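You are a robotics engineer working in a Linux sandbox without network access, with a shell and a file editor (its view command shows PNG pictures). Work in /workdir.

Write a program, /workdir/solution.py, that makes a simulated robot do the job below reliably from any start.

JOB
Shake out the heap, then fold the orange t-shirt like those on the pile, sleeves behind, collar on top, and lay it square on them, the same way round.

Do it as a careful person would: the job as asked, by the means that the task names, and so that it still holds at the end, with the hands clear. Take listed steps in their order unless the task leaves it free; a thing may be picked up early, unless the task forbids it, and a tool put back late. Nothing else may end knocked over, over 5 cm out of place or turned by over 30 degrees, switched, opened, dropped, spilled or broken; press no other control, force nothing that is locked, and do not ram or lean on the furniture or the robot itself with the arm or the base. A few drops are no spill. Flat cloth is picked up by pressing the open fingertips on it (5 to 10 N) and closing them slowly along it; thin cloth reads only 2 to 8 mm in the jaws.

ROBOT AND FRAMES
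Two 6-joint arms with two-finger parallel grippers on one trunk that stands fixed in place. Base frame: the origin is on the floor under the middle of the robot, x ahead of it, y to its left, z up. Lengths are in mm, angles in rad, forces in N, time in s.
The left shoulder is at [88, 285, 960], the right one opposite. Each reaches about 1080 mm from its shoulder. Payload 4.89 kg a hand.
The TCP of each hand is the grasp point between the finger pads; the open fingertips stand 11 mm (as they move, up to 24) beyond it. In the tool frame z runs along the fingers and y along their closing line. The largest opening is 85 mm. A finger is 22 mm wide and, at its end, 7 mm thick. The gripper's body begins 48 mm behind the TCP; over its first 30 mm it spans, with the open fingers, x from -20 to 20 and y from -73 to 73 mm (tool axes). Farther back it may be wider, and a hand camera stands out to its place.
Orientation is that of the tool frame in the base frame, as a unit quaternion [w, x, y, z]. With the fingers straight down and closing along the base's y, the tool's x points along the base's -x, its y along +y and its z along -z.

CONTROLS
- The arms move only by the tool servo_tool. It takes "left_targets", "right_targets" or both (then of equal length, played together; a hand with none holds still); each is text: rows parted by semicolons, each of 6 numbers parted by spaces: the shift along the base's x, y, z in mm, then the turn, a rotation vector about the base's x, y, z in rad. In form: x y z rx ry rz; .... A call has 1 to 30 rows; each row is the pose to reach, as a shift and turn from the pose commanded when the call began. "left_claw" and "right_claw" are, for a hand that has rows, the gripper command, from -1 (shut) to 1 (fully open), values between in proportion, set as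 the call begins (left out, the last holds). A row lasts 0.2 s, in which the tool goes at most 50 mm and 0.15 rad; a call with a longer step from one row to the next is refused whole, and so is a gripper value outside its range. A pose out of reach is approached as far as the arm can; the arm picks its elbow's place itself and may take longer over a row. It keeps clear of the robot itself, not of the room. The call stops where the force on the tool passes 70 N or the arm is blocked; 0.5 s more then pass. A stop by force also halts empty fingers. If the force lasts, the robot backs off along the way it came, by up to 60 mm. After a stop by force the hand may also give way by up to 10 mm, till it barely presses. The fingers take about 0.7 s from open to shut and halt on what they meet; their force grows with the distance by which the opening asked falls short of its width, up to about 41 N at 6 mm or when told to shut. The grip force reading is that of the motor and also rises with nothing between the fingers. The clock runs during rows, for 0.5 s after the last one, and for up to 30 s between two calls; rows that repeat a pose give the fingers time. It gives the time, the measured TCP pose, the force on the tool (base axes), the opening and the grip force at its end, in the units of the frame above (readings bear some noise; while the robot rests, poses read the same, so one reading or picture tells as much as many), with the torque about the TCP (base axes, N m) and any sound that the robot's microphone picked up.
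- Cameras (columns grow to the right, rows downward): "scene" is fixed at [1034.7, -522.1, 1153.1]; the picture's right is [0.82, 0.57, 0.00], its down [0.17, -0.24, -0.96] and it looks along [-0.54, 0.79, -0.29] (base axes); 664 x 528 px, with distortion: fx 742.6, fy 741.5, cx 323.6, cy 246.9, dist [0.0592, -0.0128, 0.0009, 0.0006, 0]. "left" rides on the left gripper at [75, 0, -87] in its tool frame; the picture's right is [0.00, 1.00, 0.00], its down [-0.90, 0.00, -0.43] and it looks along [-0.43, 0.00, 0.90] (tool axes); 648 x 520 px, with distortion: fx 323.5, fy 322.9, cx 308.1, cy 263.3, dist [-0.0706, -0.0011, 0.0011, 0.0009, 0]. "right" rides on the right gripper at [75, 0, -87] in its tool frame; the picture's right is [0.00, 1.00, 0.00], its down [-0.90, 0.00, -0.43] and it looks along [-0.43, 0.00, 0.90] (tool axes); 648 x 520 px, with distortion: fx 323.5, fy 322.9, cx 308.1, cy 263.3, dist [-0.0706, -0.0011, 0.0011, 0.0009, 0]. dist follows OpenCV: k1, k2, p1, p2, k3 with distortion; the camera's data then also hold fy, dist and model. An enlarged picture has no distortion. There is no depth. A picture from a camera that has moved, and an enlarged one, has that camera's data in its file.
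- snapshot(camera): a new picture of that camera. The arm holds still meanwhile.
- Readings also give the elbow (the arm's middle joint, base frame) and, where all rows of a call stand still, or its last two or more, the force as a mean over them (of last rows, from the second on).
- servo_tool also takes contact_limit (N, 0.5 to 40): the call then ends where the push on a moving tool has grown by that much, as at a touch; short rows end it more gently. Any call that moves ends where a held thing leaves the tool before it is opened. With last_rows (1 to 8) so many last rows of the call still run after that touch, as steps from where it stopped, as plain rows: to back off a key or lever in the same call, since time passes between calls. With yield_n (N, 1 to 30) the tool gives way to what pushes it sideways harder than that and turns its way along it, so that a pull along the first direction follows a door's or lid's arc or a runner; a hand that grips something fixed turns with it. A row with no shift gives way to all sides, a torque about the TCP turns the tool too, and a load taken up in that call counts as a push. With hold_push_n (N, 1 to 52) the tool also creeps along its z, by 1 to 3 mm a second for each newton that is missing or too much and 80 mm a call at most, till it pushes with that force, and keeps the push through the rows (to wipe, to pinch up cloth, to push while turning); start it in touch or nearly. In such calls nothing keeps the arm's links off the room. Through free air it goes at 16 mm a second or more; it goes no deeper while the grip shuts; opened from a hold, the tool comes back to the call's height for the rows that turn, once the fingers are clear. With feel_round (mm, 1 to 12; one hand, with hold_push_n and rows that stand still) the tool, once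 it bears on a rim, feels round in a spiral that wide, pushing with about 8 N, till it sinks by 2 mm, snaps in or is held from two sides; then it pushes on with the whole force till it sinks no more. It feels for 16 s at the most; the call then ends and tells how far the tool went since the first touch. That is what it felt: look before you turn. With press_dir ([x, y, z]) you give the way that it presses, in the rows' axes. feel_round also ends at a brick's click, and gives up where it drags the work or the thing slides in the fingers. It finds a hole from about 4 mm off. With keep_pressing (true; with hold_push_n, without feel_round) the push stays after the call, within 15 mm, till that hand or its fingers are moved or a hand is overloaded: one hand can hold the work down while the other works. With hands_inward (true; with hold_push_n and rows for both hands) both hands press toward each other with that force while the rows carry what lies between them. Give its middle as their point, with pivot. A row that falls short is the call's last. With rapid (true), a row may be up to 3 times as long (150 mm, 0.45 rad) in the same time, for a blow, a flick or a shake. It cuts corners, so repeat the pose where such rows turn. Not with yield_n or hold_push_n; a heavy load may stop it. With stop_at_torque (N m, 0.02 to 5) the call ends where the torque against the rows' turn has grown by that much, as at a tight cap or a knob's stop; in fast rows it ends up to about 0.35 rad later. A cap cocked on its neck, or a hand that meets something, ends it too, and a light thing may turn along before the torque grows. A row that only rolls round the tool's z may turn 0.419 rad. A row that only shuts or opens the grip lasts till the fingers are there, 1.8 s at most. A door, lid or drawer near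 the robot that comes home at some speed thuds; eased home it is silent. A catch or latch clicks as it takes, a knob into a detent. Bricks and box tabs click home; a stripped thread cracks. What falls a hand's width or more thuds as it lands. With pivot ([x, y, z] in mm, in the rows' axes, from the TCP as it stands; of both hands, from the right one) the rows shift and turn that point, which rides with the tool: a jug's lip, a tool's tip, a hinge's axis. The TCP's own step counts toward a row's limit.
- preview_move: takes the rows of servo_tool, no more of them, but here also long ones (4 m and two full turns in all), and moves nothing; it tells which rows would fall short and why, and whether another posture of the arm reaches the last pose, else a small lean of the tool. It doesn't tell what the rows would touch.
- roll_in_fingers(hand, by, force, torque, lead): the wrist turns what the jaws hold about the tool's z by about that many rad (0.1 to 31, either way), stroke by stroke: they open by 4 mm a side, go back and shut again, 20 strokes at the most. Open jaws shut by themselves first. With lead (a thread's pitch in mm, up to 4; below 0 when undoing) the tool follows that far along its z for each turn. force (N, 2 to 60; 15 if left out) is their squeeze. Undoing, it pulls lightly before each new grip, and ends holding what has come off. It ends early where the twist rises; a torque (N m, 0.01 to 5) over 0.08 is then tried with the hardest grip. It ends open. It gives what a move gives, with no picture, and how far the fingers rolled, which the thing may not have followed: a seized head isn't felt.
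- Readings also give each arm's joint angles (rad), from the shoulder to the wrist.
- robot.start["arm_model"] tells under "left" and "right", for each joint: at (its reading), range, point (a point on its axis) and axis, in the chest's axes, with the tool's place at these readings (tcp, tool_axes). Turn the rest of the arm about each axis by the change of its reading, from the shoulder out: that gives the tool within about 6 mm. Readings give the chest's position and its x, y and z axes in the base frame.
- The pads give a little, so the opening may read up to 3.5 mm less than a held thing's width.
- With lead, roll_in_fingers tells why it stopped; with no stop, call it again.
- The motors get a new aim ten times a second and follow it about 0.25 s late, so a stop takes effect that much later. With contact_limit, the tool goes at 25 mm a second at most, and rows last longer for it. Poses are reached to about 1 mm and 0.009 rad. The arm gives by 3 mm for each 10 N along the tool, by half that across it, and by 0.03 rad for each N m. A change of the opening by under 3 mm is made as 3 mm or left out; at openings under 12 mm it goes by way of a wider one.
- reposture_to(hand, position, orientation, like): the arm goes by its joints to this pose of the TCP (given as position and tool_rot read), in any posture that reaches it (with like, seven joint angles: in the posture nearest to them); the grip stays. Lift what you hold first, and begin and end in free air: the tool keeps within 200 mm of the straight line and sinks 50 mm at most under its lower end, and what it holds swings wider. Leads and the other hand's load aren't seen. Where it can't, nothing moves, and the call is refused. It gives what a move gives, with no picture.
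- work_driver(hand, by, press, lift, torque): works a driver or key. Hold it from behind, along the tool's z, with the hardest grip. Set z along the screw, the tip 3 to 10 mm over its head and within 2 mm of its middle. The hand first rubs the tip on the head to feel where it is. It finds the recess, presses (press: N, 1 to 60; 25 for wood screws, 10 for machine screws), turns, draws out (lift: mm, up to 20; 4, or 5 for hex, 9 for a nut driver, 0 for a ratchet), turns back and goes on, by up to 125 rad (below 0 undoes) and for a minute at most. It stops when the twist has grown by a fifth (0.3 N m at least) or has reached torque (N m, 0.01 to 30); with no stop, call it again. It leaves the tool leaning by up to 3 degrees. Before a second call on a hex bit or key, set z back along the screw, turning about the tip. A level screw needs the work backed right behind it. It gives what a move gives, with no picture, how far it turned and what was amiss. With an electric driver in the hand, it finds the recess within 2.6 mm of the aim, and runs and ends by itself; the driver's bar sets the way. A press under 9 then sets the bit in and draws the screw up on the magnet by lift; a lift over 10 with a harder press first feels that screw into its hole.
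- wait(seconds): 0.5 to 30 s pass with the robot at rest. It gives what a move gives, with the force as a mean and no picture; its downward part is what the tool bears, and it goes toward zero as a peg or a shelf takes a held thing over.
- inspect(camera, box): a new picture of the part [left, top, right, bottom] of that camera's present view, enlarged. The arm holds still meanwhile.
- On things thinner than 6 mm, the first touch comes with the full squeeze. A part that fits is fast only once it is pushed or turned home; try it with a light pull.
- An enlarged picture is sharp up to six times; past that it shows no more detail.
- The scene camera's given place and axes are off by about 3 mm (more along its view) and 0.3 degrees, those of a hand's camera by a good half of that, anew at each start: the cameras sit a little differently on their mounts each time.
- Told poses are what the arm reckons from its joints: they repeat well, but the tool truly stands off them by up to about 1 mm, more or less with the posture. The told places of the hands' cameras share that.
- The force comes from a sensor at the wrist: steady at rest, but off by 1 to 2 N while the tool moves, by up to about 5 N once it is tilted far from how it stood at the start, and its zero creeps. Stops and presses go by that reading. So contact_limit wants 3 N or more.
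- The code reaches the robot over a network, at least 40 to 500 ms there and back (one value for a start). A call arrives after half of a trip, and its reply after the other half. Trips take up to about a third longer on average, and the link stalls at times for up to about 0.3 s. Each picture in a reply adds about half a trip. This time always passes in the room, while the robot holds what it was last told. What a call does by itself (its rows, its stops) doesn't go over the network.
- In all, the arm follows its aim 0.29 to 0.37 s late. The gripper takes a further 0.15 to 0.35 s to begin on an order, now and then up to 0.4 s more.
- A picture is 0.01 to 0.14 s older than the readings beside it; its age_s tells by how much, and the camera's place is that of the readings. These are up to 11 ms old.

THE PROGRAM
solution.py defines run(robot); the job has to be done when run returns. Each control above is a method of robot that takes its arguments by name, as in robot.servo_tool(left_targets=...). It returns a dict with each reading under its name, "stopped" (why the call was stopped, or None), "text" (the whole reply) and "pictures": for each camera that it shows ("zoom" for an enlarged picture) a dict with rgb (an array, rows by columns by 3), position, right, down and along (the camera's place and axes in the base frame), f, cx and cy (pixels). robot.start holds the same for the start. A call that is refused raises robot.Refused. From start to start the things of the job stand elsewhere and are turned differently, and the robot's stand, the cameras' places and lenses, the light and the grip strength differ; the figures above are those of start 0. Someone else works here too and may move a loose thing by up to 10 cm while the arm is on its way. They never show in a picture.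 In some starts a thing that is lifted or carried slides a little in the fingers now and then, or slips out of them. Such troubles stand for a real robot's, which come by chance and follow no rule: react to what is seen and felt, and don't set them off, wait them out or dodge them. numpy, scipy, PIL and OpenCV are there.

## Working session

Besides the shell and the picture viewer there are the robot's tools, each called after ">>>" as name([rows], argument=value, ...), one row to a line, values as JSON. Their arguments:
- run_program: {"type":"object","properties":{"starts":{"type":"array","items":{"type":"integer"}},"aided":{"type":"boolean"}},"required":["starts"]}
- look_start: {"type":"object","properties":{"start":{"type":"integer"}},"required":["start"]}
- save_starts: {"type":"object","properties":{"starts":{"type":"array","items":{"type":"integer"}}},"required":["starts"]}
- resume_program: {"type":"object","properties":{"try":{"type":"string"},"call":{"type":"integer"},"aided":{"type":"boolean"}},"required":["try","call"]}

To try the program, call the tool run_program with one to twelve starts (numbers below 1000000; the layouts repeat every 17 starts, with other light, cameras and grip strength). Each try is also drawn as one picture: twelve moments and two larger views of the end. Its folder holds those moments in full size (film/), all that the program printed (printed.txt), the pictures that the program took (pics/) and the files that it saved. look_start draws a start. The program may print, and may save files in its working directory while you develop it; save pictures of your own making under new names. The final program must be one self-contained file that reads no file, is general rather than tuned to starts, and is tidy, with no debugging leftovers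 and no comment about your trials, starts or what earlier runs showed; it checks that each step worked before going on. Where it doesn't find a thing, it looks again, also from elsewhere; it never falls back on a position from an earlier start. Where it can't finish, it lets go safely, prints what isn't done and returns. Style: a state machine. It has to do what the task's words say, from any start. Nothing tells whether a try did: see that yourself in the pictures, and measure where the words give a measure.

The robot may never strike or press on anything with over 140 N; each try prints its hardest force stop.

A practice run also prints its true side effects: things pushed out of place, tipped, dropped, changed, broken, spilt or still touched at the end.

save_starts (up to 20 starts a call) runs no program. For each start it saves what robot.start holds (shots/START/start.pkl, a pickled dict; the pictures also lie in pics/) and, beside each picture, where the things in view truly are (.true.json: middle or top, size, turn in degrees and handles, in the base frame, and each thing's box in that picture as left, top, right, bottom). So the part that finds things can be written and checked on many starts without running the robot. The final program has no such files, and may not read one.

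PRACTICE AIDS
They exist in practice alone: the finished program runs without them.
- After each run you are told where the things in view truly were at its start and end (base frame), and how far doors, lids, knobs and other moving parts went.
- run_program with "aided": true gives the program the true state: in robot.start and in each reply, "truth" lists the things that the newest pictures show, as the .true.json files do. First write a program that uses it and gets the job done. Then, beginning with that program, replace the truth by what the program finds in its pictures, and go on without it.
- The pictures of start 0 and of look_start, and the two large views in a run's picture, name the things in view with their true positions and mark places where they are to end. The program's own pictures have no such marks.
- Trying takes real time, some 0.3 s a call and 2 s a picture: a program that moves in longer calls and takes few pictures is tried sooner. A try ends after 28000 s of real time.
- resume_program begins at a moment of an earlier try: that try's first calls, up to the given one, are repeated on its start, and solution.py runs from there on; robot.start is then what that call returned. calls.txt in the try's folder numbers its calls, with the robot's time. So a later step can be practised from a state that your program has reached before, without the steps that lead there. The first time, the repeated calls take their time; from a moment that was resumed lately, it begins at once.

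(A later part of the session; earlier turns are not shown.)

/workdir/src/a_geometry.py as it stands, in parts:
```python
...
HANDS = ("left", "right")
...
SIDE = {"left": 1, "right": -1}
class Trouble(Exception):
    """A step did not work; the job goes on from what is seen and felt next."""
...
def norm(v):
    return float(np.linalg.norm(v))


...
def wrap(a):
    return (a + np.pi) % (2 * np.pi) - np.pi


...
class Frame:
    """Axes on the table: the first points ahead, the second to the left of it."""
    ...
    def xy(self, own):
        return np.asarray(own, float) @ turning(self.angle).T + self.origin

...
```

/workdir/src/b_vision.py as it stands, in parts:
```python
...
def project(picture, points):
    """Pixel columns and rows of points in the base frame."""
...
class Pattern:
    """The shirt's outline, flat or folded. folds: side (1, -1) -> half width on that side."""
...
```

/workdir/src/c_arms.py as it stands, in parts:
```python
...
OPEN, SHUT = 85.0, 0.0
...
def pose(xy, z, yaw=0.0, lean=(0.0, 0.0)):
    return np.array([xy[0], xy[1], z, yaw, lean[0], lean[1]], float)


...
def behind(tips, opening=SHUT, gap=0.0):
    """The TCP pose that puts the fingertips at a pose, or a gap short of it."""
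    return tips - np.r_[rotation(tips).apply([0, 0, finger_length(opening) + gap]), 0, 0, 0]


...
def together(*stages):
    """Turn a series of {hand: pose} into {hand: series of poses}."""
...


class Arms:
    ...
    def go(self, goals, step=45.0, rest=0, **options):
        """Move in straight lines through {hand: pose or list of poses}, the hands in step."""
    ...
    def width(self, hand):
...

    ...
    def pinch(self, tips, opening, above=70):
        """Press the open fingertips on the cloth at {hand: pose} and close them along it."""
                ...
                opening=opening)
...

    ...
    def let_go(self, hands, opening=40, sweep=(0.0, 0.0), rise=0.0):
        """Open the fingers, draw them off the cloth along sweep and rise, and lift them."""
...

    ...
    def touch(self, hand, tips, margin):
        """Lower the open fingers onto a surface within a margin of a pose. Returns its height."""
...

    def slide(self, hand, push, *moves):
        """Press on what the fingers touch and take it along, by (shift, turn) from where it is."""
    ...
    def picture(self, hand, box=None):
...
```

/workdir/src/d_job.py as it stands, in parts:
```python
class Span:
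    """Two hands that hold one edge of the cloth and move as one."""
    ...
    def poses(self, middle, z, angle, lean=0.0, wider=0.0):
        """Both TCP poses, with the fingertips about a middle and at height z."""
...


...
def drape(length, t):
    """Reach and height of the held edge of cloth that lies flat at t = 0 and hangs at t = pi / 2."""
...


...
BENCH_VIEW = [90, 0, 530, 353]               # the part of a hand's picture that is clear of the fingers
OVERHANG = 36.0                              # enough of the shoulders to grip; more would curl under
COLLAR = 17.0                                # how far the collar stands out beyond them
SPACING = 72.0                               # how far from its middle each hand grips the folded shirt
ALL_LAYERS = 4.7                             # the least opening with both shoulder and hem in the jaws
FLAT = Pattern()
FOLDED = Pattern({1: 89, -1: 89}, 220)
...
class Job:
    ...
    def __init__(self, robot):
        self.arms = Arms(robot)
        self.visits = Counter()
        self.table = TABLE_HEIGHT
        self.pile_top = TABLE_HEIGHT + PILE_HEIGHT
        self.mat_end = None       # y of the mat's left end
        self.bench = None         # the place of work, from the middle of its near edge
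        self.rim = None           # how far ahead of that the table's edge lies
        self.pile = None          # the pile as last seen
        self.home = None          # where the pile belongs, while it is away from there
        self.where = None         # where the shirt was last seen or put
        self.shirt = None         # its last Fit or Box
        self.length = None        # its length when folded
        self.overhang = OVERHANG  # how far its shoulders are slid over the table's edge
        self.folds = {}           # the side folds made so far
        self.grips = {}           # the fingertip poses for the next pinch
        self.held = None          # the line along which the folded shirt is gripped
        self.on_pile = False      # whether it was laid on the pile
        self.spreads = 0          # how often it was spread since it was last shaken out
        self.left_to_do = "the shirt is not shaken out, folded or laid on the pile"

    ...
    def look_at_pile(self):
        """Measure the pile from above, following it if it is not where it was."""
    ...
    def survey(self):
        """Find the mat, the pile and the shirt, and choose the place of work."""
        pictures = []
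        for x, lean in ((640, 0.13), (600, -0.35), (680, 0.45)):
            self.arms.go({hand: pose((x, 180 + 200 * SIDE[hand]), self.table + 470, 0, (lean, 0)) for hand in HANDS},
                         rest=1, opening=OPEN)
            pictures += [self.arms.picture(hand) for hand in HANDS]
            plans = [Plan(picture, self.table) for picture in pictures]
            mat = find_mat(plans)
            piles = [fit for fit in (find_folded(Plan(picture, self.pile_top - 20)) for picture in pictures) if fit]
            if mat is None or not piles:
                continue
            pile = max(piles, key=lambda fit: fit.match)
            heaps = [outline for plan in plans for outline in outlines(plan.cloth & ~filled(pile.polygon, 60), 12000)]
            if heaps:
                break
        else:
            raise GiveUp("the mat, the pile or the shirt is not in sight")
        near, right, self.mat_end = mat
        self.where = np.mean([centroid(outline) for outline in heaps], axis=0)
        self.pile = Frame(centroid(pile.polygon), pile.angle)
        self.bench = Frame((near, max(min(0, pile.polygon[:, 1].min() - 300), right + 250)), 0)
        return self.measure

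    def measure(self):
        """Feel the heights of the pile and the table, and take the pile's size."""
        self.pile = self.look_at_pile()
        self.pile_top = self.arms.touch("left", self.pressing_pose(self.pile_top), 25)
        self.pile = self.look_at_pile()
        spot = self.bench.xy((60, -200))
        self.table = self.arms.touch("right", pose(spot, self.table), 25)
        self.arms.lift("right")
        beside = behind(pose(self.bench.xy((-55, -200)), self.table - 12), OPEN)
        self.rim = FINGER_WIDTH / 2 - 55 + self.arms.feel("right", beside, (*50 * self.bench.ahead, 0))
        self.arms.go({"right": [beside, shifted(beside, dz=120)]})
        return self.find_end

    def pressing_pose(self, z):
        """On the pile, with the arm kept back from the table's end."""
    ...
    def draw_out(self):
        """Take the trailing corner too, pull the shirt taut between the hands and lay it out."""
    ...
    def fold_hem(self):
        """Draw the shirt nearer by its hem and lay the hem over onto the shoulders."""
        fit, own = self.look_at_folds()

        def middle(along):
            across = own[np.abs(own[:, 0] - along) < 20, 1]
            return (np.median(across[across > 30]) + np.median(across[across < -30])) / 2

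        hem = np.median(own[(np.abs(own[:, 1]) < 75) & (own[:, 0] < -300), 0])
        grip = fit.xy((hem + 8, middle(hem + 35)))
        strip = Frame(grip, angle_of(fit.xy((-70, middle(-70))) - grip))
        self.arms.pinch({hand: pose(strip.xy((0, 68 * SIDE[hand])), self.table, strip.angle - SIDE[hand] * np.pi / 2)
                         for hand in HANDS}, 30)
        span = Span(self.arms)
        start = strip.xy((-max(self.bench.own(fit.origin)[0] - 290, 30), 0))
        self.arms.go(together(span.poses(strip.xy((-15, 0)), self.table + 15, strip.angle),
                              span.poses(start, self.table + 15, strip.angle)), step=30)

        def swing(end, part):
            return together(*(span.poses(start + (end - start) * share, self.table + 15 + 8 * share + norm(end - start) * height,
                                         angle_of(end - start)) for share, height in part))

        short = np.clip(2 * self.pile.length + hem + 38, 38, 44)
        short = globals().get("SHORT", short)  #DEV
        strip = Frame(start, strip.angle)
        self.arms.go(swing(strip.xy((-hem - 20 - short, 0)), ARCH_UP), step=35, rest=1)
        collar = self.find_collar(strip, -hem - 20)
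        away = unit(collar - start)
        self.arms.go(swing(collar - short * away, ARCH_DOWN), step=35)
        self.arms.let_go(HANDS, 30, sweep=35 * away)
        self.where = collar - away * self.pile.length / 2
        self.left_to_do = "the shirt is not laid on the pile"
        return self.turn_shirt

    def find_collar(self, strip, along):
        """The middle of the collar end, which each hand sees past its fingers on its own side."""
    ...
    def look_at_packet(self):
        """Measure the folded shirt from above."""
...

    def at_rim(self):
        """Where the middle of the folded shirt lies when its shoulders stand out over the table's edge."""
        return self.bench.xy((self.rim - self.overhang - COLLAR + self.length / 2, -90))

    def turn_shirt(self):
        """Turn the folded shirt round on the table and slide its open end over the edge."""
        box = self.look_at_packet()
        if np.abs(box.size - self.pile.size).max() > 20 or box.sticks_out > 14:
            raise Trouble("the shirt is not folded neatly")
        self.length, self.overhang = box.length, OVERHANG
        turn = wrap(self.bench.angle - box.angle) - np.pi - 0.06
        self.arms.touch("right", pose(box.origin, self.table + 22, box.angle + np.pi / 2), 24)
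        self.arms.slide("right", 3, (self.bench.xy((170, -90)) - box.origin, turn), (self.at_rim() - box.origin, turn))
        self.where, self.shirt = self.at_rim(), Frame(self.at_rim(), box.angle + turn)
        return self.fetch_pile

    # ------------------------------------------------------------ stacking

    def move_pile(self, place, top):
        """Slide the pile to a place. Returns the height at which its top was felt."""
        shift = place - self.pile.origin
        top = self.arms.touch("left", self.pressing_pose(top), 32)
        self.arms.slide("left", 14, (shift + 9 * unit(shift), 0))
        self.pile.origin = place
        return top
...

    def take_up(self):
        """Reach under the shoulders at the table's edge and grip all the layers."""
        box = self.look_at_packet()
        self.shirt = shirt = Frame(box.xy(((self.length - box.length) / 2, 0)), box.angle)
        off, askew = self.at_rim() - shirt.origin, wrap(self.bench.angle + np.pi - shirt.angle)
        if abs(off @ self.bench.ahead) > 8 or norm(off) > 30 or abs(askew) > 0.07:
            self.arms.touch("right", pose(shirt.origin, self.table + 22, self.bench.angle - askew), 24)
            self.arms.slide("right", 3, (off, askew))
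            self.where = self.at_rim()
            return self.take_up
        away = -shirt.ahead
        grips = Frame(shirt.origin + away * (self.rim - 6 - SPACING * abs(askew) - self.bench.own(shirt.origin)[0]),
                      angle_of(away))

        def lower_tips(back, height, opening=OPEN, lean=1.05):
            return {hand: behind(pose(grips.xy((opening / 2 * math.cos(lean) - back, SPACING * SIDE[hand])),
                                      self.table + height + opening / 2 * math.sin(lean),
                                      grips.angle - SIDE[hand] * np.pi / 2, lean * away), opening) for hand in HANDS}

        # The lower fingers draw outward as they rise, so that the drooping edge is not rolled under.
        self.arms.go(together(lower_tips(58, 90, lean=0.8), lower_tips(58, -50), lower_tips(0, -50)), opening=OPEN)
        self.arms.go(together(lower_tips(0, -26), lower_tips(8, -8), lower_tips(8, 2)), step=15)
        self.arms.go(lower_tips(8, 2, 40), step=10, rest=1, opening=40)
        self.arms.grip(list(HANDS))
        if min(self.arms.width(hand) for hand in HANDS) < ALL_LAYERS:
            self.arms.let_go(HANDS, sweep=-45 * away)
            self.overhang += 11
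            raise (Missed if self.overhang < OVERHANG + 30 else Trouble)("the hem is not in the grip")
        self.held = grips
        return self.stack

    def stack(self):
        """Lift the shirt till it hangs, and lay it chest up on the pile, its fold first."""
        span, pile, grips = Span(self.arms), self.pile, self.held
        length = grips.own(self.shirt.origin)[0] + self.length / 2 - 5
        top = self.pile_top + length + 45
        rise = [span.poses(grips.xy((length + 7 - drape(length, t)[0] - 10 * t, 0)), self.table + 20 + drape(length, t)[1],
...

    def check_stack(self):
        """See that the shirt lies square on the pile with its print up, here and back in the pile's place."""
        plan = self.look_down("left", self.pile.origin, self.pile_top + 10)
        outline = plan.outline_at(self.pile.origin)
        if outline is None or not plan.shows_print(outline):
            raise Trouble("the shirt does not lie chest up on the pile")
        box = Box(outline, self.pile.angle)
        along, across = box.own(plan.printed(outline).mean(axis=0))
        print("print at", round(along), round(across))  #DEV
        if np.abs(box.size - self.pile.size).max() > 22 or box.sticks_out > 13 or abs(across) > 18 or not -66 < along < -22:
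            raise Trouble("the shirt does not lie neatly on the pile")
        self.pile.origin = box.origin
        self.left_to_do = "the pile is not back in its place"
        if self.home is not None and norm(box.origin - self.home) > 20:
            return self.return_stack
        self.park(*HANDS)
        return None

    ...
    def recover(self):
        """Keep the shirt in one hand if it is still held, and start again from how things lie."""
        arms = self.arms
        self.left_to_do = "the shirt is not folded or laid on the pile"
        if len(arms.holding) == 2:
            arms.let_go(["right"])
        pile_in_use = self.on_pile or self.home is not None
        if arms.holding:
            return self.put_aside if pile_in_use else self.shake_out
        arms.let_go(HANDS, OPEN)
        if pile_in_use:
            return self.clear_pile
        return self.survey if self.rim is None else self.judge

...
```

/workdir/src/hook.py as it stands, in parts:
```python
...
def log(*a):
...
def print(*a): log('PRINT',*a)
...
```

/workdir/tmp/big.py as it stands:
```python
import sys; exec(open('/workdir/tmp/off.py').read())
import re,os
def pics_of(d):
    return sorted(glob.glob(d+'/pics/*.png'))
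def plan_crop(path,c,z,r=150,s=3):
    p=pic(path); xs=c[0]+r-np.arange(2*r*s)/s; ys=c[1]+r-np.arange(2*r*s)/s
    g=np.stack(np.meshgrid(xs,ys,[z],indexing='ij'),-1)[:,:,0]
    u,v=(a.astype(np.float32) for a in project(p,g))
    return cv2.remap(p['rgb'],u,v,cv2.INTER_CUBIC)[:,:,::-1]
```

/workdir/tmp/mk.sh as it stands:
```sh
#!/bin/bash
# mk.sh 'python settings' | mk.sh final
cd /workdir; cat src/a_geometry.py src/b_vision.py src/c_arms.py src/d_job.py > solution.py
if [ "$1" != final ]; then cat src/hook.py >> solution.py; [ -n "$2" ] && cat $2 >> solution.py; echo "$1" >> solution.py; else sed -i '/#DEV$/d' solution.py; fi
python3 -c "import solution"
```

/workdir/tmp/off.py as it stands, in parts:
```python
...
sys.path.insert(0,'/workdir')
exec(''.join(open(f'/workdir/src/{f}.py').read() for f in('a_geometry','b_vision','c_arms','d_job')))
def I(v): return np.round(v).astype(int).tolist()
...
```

```bash
cd /workdir; d=$(ls -d runs/* | tail -1); cut -c1-150 $d/log.txt | tail -18; python3 tmp/show.py 5 400 "$d/z*.png" "$d/v*check*.png"
```

```text
   fit m0.91 c0.98 o0 a1 [853, 139]
   box [741, 136] [221, 179] a1.9 out3
114 r969 t269  L[561, 360, 950] y-0.00 l0.00 F[0, 0, 0] w84.8 R[720, -70, 1051] y1.57 l0.27 F[0, -1, 0] w85.2
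   box [722, -128] [215, 181] a-174.3 out4
116 r975 t273  L[811, -51, 763] y-1.47 l0.15 F[1, 0, 1] w50.0 R[825, -186, 763] y1.67 l0.15 F[0, 0, 0] w50.0
117 r984 t274  L[810, -51, 758] y-1.47 l0.15 F[0, 1, 2] w50.0 R[824, -186, 756] y1.67 l0.15 F[0, 0, 2] w50.4
118 r1016 t277  L[810, -51, 760] y-1.47 l0.14 F[-1, 1, 7] w6.8 R[824, -187, 760] y1.67 l0.15 F[0, -1, 8] w7.6
121 r1050 t281  L[633, -65, 1035] y-1.47 l0.01 F[0, 0, -1] w6.8 R[647, -206, 1036] y1.67 l0.00 F[0, 1, 0] w7.6
122 r1058 t283 (right hand): the force on the tool changed by as much as was a L[633, -62, 1038] y-1.47 l0.00 F[0, -3, 0] w6.8 R[648, -211, 1038] y1.6
124 r1082 t287  L[868, 215, 1036] y-1.54 l0.50 F[0, -4, -1] w6.8 R[873, 66, 1036] y1.60 l0.50 F[1, 4, 0] w7.2
126 r1095 t289  L[794, 212, 960] y-1.53 l0.51 F[0, -4, 0] w6.8 R[800, 64, 961] y1.60 l0.50 F[2, 4, 0] w7.2
128 r1122 t292  L[670, 207, 810] y-1.53 l0.50 F[0, -3, 1] w6.8 R[674, 60, 809] y1.60 l0.50 F[2, 4, 2] w7.2
130 r1137 t293  L[641, 206, 806] y-1.53 l0.50 F[2, -3, 2] w6.8 R[646, 59, 806] y1.60 l0.50 F[3, 4, 2] w7.2
132 r1158 t296  L[600, 205, 876] y-1.54 l0.50 F[0, -1, -1] w30.0 R[606, 57, 875] y1.60 l0.50 F[2, 2, 0] w30.4
134 r1161 t300  L[741, 87, 1087] y-1.57 l0.27 F[0, 0, -1] w85.2 R[560, -401, 951] y0.00 l0.01 F[0, 1, 0] w85.2
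   box [726, 137] [227, 191] a2.1 out4
PRINT print at -43 -2
136 r1164 t304  L[560, 359, 950] y0.00 l0.00 F[0, 0, 0] w85.2 R[560, -400, 951] y0.00 l0.01 F[0, 0, 0] w85.2
```

View /workdir/tmp/a.png

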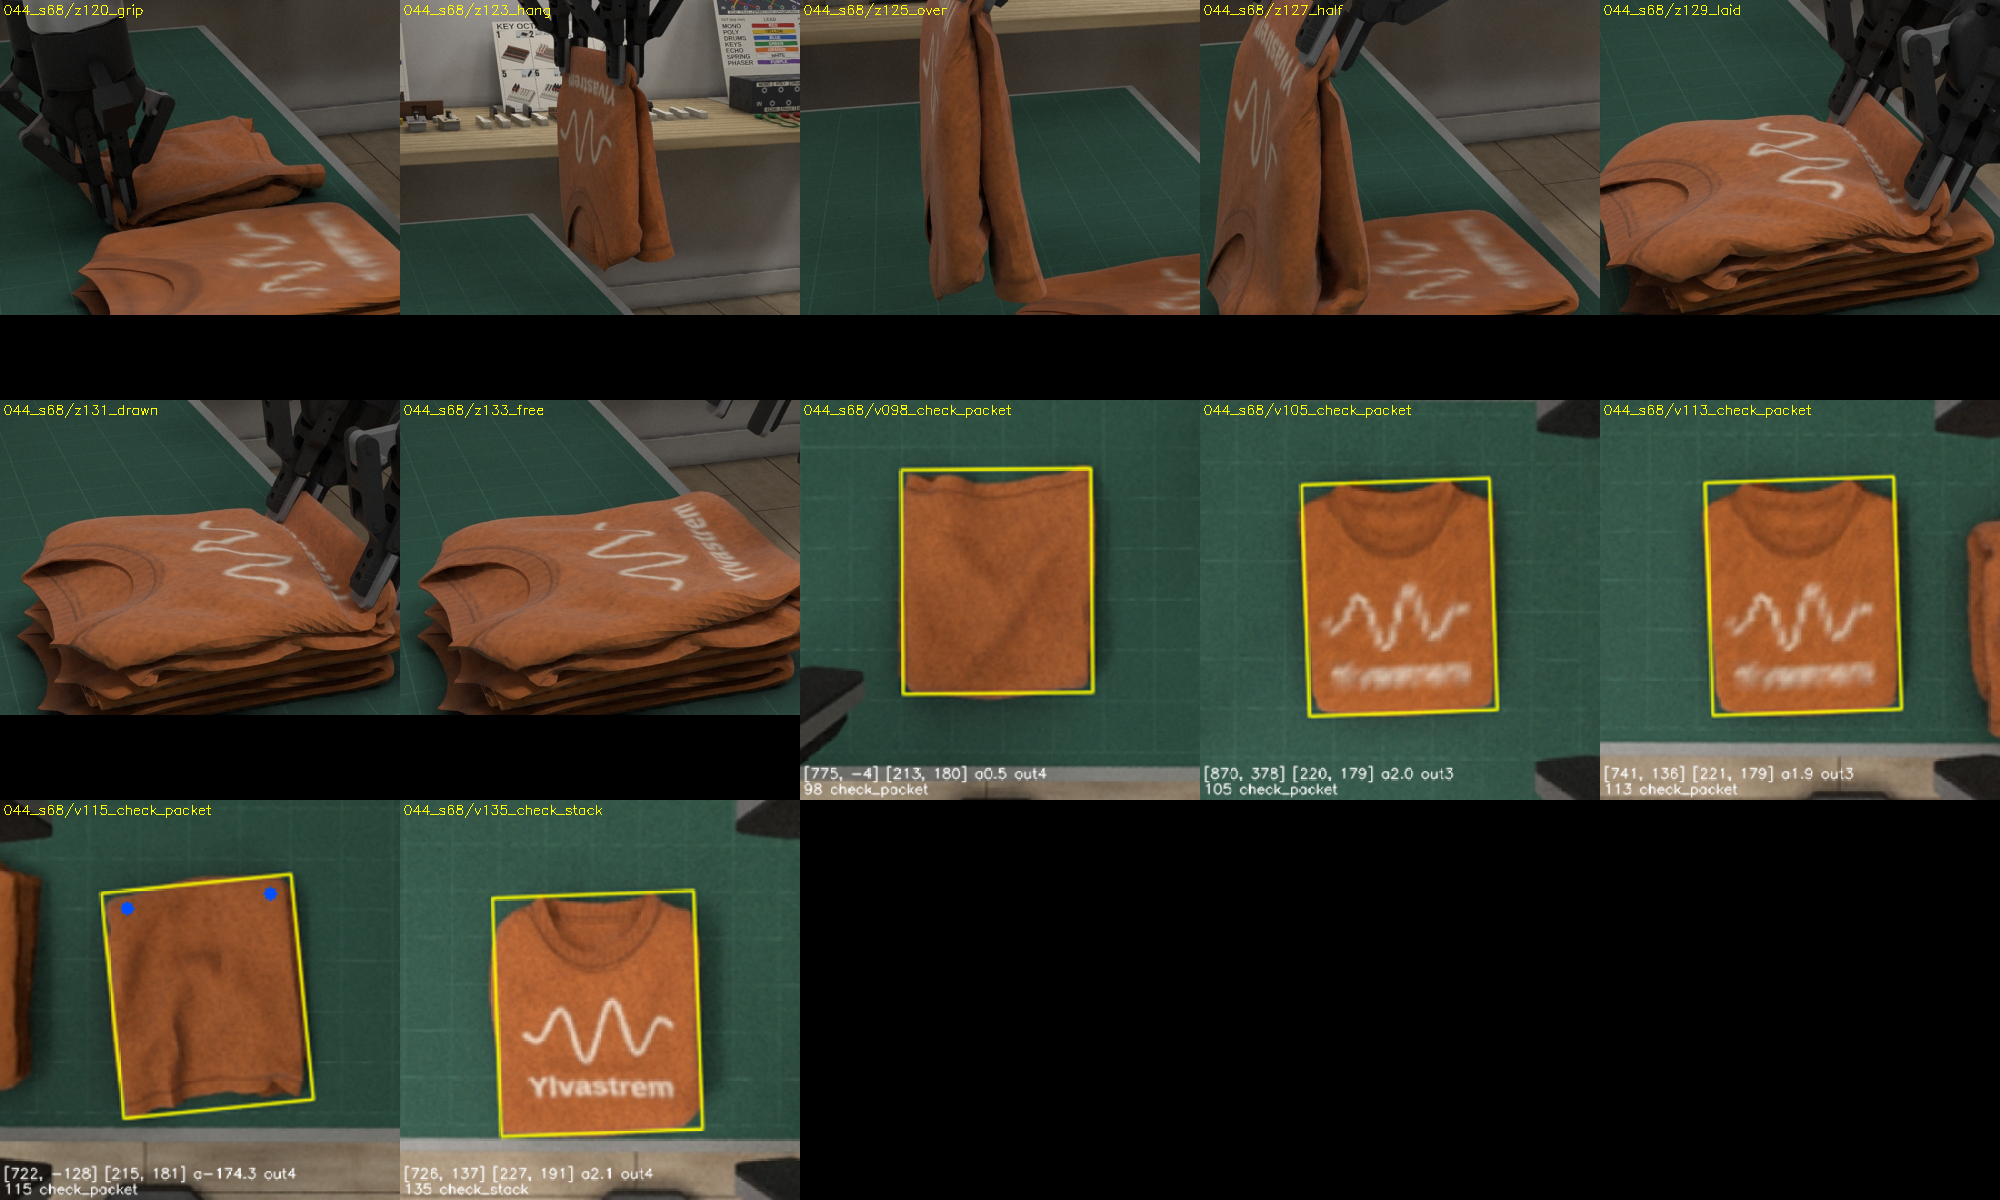

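```bash
cd /workdir; for d in runs/039_* runs/040_*; do echo -n "$d: "; sed -n '/== fold_hem/,/== turn/p' $d/log.txt | grep '^[0-9]' | sed -n 4p | grep -o 'w[0-9.]*' | tr '\n' ' '; echo -n " | side: "; awk '/== fold_side/{k=0;on=1} /== fold_hem/{on=0} on&&/^[0-9]/{k++; if(k==4) print}' $d/log.txt | grep -o 'w[0-9.]*' | tr '\n' ' '; echo -n ' | gaps: ';  python3 - $d <<'E'
import re,sys
t=open(sys.argv[1]+'/log.txt').read()
for blk in re.findall(r'== draw_out.*?\n(.*?)\n==',t,re.S):
    l=[x for x in blk.split('\n') if x[:1].isdigit()][-1]
    m=re.findall(r'[LR]\[(-?\d+), (-?\d+)',l)
    if len(m)==2: print(int(m[0][1])-int(m[1][1]),end=' ')
print()
E
done; python3 tmp/strips.py 040_56 040_68
```

```text
runs/039_start39: w4.3 w3.1  | side: w2.8 w2.5 w4.7 w3.1  | gaps: 422 498 
runs/039_start41:  | side:  | gaps: 534 
runs/039_start45: w2.5 w2.0  | side: w2.5 w3.5 w2.0 w4.0  | gaps: 455 541 552 526 
runs/039_start47: w2.8 w1.6  | side: w2.0 w2.0 w2.4 w1.6  | gaps: 444 499 
runs/039_start56: w1.4 w2.9  | side: w2.2 w2.5 w2.5 w2.2  | gaps: 464 491 532 
runs/039_start61: w3.6 w1.6  | side: w2.9 w2.0 w2.0 w2.3  | gaps: 408 535 
runs/039_start66: w4.1 w1.6  | side: w2.4 w2.4 w0.0 w1.6 w0.0 w1.9 w0.0 w2.4 w2.4 w3.2  | gaps: 425 520 
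runs/039_start67: w2.9 w2.2  | side: w2.5 w2.2 w2.2 w2.9  | gaps: 467 514 
runs/040_start41: w3.0 w1.9  | side: w1.9 w2.2 w1.9 w2.2  | gaps: 410 548 530 
runs/040_start45: w2.5 w3.2  | side: w2.0 w2.0 w2.0 w1.5  | gaps: 459 475 474 517 
runs/040_start56: w1.4 w2.2  | side: w2.5 w2.2 w2.9 w2.2  | gaps: 440 546 
runs/040_start66: w4.1 w3.2  | side: w1.9 w1.9 w1.9 w2.4  | gaps: 471 520 
runs/040_start68: w2.4 w1.6  | side: w2.8 w2.4 w2.4 w2.0  | gaps: 446 528 
runs/040_start69: w3.7 w1.5  | side: w1.5 w1.9 w3.3 w2.2  | gaps: 468 506 
runs/040_start70: w2.8 w1.6  | side: w2.4 w1.6 w4.8 w2.0  | gaps: 434 548 520 
runs/040_start72: w3.1 w2.5  | side: w1.9 w1.9 w4.3 w1.9  | gaps: 472 492 
runs/040_start73: w4.5 w1.7  | side: w2.0 w2.8 w2.0 w2.0  | gaps: 454 533 
runs/040_start75: w3.2 w1.6  | side: w2.1 w2.8 w2.1 w2.3  | gaps: 483 461 430 379 465 
```

View /workdir/tmp/a.png

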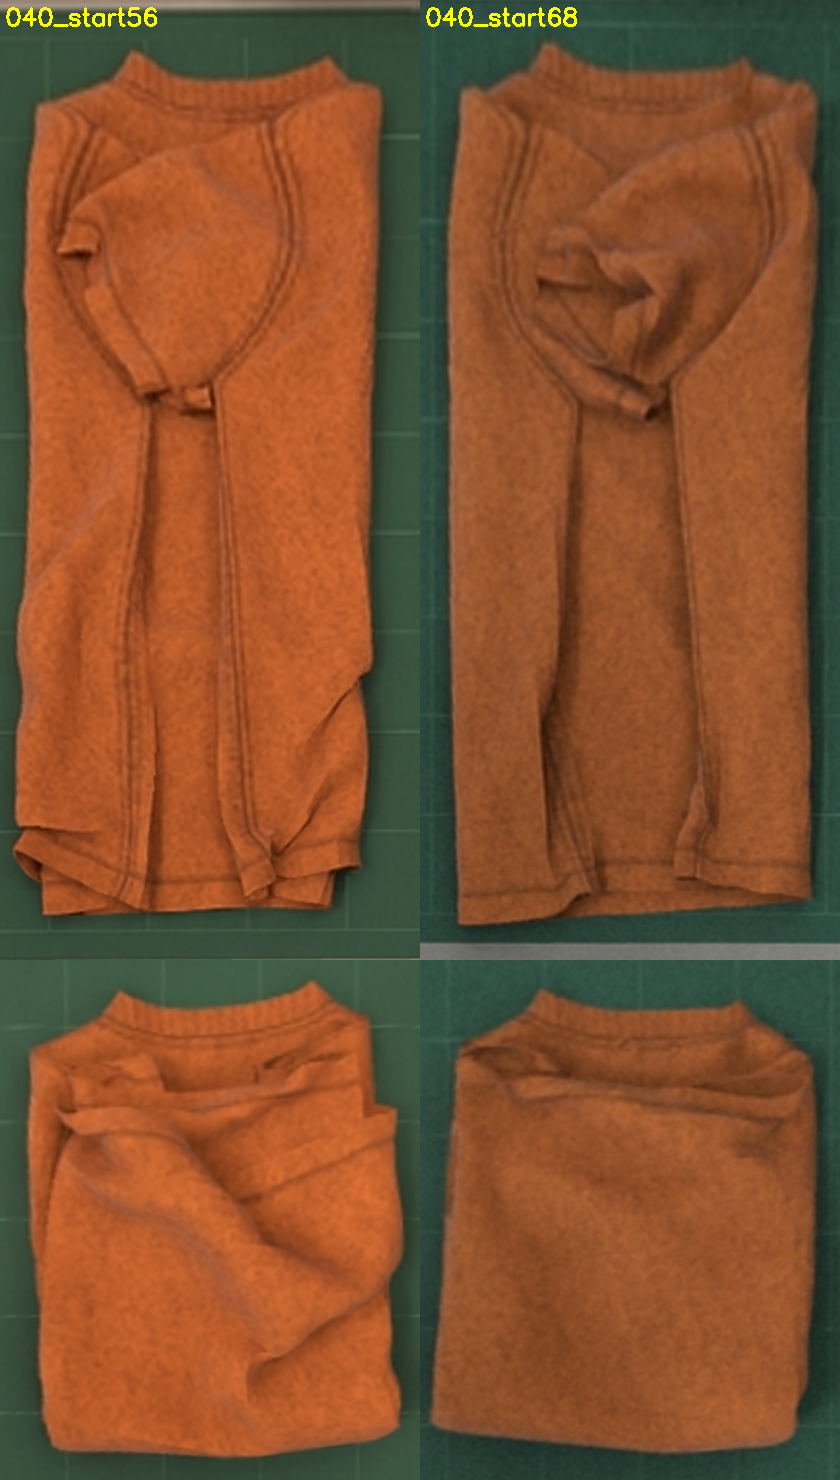

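```bash
cd /workdir; cat tmp/off.py tmp/big.py; cat > tmp/pole.py <<'E'
import pickle,sys
src=''.join(open('src/%s.py'%n).read() for n in ('a_geometry','b_vision','c_arms','d_job')); exec(src)
ims=[]
for k in (3,6):
    s=pickle.load(open('shots/%d/start.pkl'%k,'rb'))
    row=[]
    for h in (730,900):
      for cam in ('left','right','scene'):
        p=s['pictures'][cam]
        x=np.arange(100,1200,2.5); y=np.arange(-100,1000,2.5)
        g=np.stack(np.meshgrid(x,y,[h],indexing='ij'),-1)[:,:,0]
        u,v=(a.astype(np.float32) for a in project(p,g)); im=cv2.remap(p['rgb'],u,v,cv2.INTER_LINEAR)[::-1,::-1].copy()
        for t in range(100,1200,100):
            r=int((1197.5-t)/2.5); cv2.line(im,(0,r),(8,r),(255,255,0)); cv2.putText(im,str(t),(10,r),0,0.35,(255,255,0))
        for t in range(0,1000,100):
            c=int((997.5-t)/2.5); cv2.line(im,(c,432),(c,440),(255,255,0)); cv2.putText(im,str(t),(c-10,428),0,0.35,(255,255,0))
        cv2.circle(im,(int((997.5-185)/2.5),int((1197.5-275)/2.5)),6,(255,0,0))
        if h==730 or cam=='left': row.append(im)
    ims.append(np.hstack(row))
cv2.imwrite('tmp/a.png',np.vstack(ims)[:,:,::-1])
E
python3 tmp/pole.py
```

```text
import sys,json,glob,math,cv2,numpy as np
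sys.path.insert(0,'/workdir')
exec(''.join(open(f'/workdir/src/{f}.py').read() for f in('a_geometry','b_vision','c_arms','d_job')))
def I(v): return np.round(v).astype(int).tolist()
def pic(path):
    d=json.load(open(path[:-4]+'.json')); d['rgb']=cv2.imread(path)[:,:,::-1].copy(); return d
import sys; exec(open('/workdir/tmp/off.py').read())
import re,os
def pics_of(d):
    return sorted(glob.glob(d+'/pics/*.png'))
def plan_crop(path,c,z,r=150,s=3):
    p=pic(path); xs=c[0]+r-np.arange(2*r*s)/s; ys=c[1]+r-np.arange(2*r*s)/s
    g=np.stack(np.meshgrid(xs,ys,[z],indexing='ij'),-1)[:,:,0]
    u,v=(a.astype(np.float32) for a in project(p,g))
    return cv2.remap(p['rgb'],u,v,cv2.INTER_CUBIC)[:,:,::-1]
```

View /workdir/tmp/a.png

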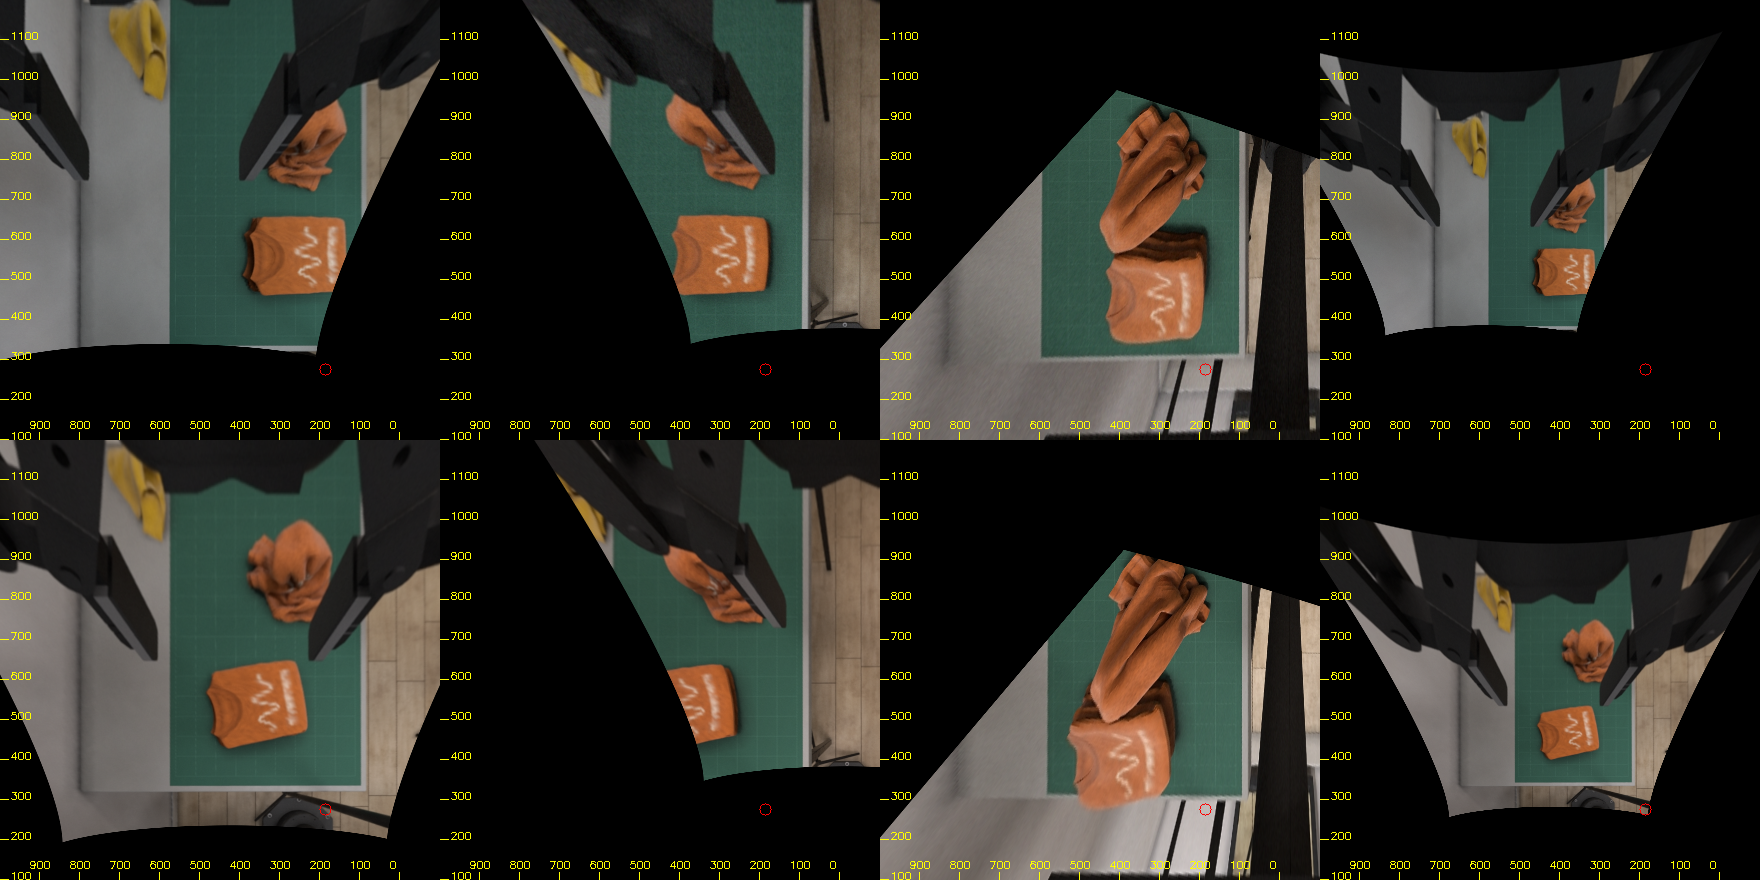

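```bash
cd /workdir; python3 - <<'E'
s=open('src/d_job.py').read()
def rep(a,b,cnt=1):
    global s
    assert s.count(a)>=1,a
    s=s.replace(a,b) if cnt==0 else s.replace(a,b,cnt)
def between(a,b,new):
    global s
    i=s.index(a); j=s.index(b,i); s=s[:i]+new+s[j:]
between("OVERHANG = 36.0","FLAT = Pattern()",'''SPACING = 68.0                               # how far from its middle each hand grips the folded shirt
ALL_LAYERS = 4.8                             # the least opening with the whole fold in the jaws
''')
rep("        self.rim = None           # how far ahead of that the table's edge lies\n","")
between("        self.length = None ","        self.folds = {}","")
rep("        self.held = None          # the line along which the folded shirt is gripped\n","")
between("        beside = behind(","        return self.find_end","")
rep("return self.survey if self.rim is None else self.judge","return self.judge if self.visits[\"find_end\"] else self.survey")
rep("grip = fit.xy((hem + 8, middle(hem + 35)))","grip = fit.xy((hem + 12, middle(hem + 35)))")
rep("pose(strip.xy((0, 68 * SIDE[hand])), self.table, strip.angle - SIDE[hand] * np.pi / 2)\n                         for hand in HANDS}, 30)","pose(strip.xy((0, SPACING * SIDE[hand])), self.table, strip.angle - SIDE[hand] * np.pi / 2)\n                         for hand in HANDS}, 40)")
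between("        short = np.clip(","        strip = Frame(start",'''        short = np.clip(2 * self.pile.length + hem + 12, 14, 22)
''')
rep("strip.xy((-hem - 20 - short, 0))","strip.xy((-hem - 24 - short, 0))")
rep("self.find_collar(strip, -hem - 20)","self.find_collar(strip, -hem - 24)")
between("    def at_rim(self):","    # ------------------------------------------------------------ stacking",'''    def turn_shirt(self):
        """Slide the folded shirt round on the table, till its fold points away."""
        box = self.look_at_packet()
        if np.abs(box.size - self.pile.size + (8, 0)).max() > 20 or box.sticks_out > 12:
            raise Trouble("the shirt is not folded neatly")
        place = self.bench.xy((130, -105))
        turn = wrap(self.bench.angle - box.angle + np.pi / 2) - 1.5 * np.pi
        turn = wrap(turn) if turn < -4.5 else turn
        if abs(turn) < 0.2 and norm(place - box.origin) < 30:
            return self.fetch_pile
        self.arms.touch("right", pose(box.origin, self.table + 22, self.bench.angle - turn / 2), 24)
        self.arms.slide("right", 3, (place - box.origin, 1.02 * turn))
        self.where, self.shirt = place, Frame(place, box.angle + turn)
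        return self.turn_shirt

''')
between("    def take_up(self):","    def check_stack(self):",'''    def take_up(self):
        """Pinch the fold at both its corners, through all the layers."""
        box = self.look_at_packet()
        for depth in (16, 22, 26):
            self.arms.pinch({hand: pose(box.xy((depth - box.length / 2, -SPACING * SIDE[hand])), self.table + 4,
                                        wrap(box.angle + np.pi) - SIDE[hand] * np.pi / 2, PINCH_LEAN * box.ahead) for hand in HANDS},
                            2 * depth + 18)
            if min(self.arms.width(hand) for hand in HANDS) > ALL_LAYERS:
                return self.stack
            self.arms.let_go(HANDS, 50)
        raise Trouble("the fingers do not get the whole fold")

    def stack(self):
        """Lift the shirt till it hangs, lay it chest up on the pile, collar first, and draw it into place."""
        span, pile, box = Span(self.arms), self.pile, self.shirt
        length, away = box.length - 16, span.angle
        top = self.pile_top + length + 45
        rise = [span.poses(box.xy((box.length / 2 - drape(length, t)[0] - 25 * t, 0)), self.table + 20 + drape(length, t)[1],
                           away, 0, 3 * t) for t in np.linspace(0, np.pi / 2, 6)[1:]]
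        hanging = box.xy((box.length / 2 - 45, 0))
        self.arms.go(together(*rise, span.poses(hanging, top, away, 0, 5)), step=30)
        self.arms.go(span.poses(hanging, top, away, 0, 20), step=3, contact_limit=3)
        span = Span(self.arms)
        self.on_pile = True

        def over_pile(along, height):
            return span.poses(pile.xy((along, 0)), self.pile_top + height, pile.angle, 0.5, -3)

        beyond = pile.length / 2 + 35
        self.arms.go(over_pile(beyond, length + 45), step=30, rest=3)
        self.arms.go(together(*(over_pile(beyond - drape(length, t)[0], 19 + drape(length, t)[1] - 9 * t)
                                for t in np.linspace(1.45, 0, 8)), over_pile(29 - pile.length / 2, 18)), step=25)
        self.arms.let_go(HANDS, 30, sweep=-40 * pile.ahead, rise=8)
        return self.check_stack

''')
rep("FLAT = Pattern()","PINCH_LEAN = 0.0\nFLAT = Pattern()")
open('src/d_job.py','w').write(s)
E
grep -n "self.length\|rim\b" src/d_job.py
cat > tmp/ex8.py <<'E'
def EXTRA(self,state):
    arms=self.arms
    if arms.robot.start['pictures']['scene']['position'][0]<1300: return self.survey
    for x,lean in ((640,0.13),(600,-0.35),(600,-0.75)):
        arms.go({hand: pose((x, 180 + 200 * SIDE[hand]), self.table + 470, 0, (lean, 0)) for hand in HANDS}, rest=1, opening=OPEN)
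        for hand in HANDS: arms.picture(hand)
    arms.picture('scene')
    self.survey(); log('bench',self.bench.origin,self.mat_end)
    self.bench=Frame((445,265),0.17)
    self.pile=self.look_at_pile()
    self.pile_top = self.arms.touch("left", self.pressing_pose(self.pile_top), 25)
    self.pile=self.look_at_pile(); home=self.pile.origin
    for place in ((440,655),(505,310),home):
        self.move_pile(np.array(place,float),self.pile_top); arms.picture('scene')
        self.pile=self.look_at_pile()
E
sed -n '/def turn_shirt/,/return self.turn_shirt/p' src/d_job.py; python3 -c "
import numpy as np
w=lambda a:(a+np.pi)%(2*np.pi)-np.pi
for d in (-0.3,0,0.3,2.7,3.0,-3.0,-2.7):
    t=w(d+np.pi/2)-1.5*np.pi; t=w(t) if t<-4.5 else t; print(d,round(t,2))"
```

```text
    def turn_shirt(self):
        """Slide the folded shirt round on the table, till its fold points away."""
        box = self.look_at_packet()
        if np.abs(box.size - self.pile.size + (8, 0)).max() > 20 or box.sticks_out > 12:
            raise Trouble("the shirt is not folded neatly")
        place = self.bench.xy((130, -105))
        turn = wrap(self.bench.angle - box.angle + np.pi / 2) - 1.5 * np.pi
        turn = wrap(turn) if turn < -4.5 else turn
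        if abs(turn) < 0.2 and norm(place - box.origin) < 30:
            return self.fetch_pile
        self.arms.touch("right", pose(box.origin, self.table + 22, self.bench.angle - turn / 2), 24)
        self.arms.slide("right", 3, (place - box.origin, 1.02 * turn))
        self.where, self.shirt = place, Frame(place, box.angle + turn)
        return self.turn_shirt
-0.3 -3.44
0 -3.14
0.3 -2.84
2.7 -0.44
3.0 -0.14
-3.0 0.14
-2.7 0.44
```

```bash
cd /workdir; python3 - <<'E'
s=open('src/d_job.py').read()
s=s.replace('''        turn = wrap(self.bench.angle - box.angle + np.pi / 2) - 1.5 * np.pi
        turn = wrap(turn) if turn < -4.5 else turn
''','''        turn = wrap(self.bench.angle + np.pi - box.angle)
''')
open('src/d_job.py','w').write(s)
E
tmp/mk.sh "STOP={'recover':1}; LIMIT=700" tmp/ex8.py
```

```text
(no output)
```

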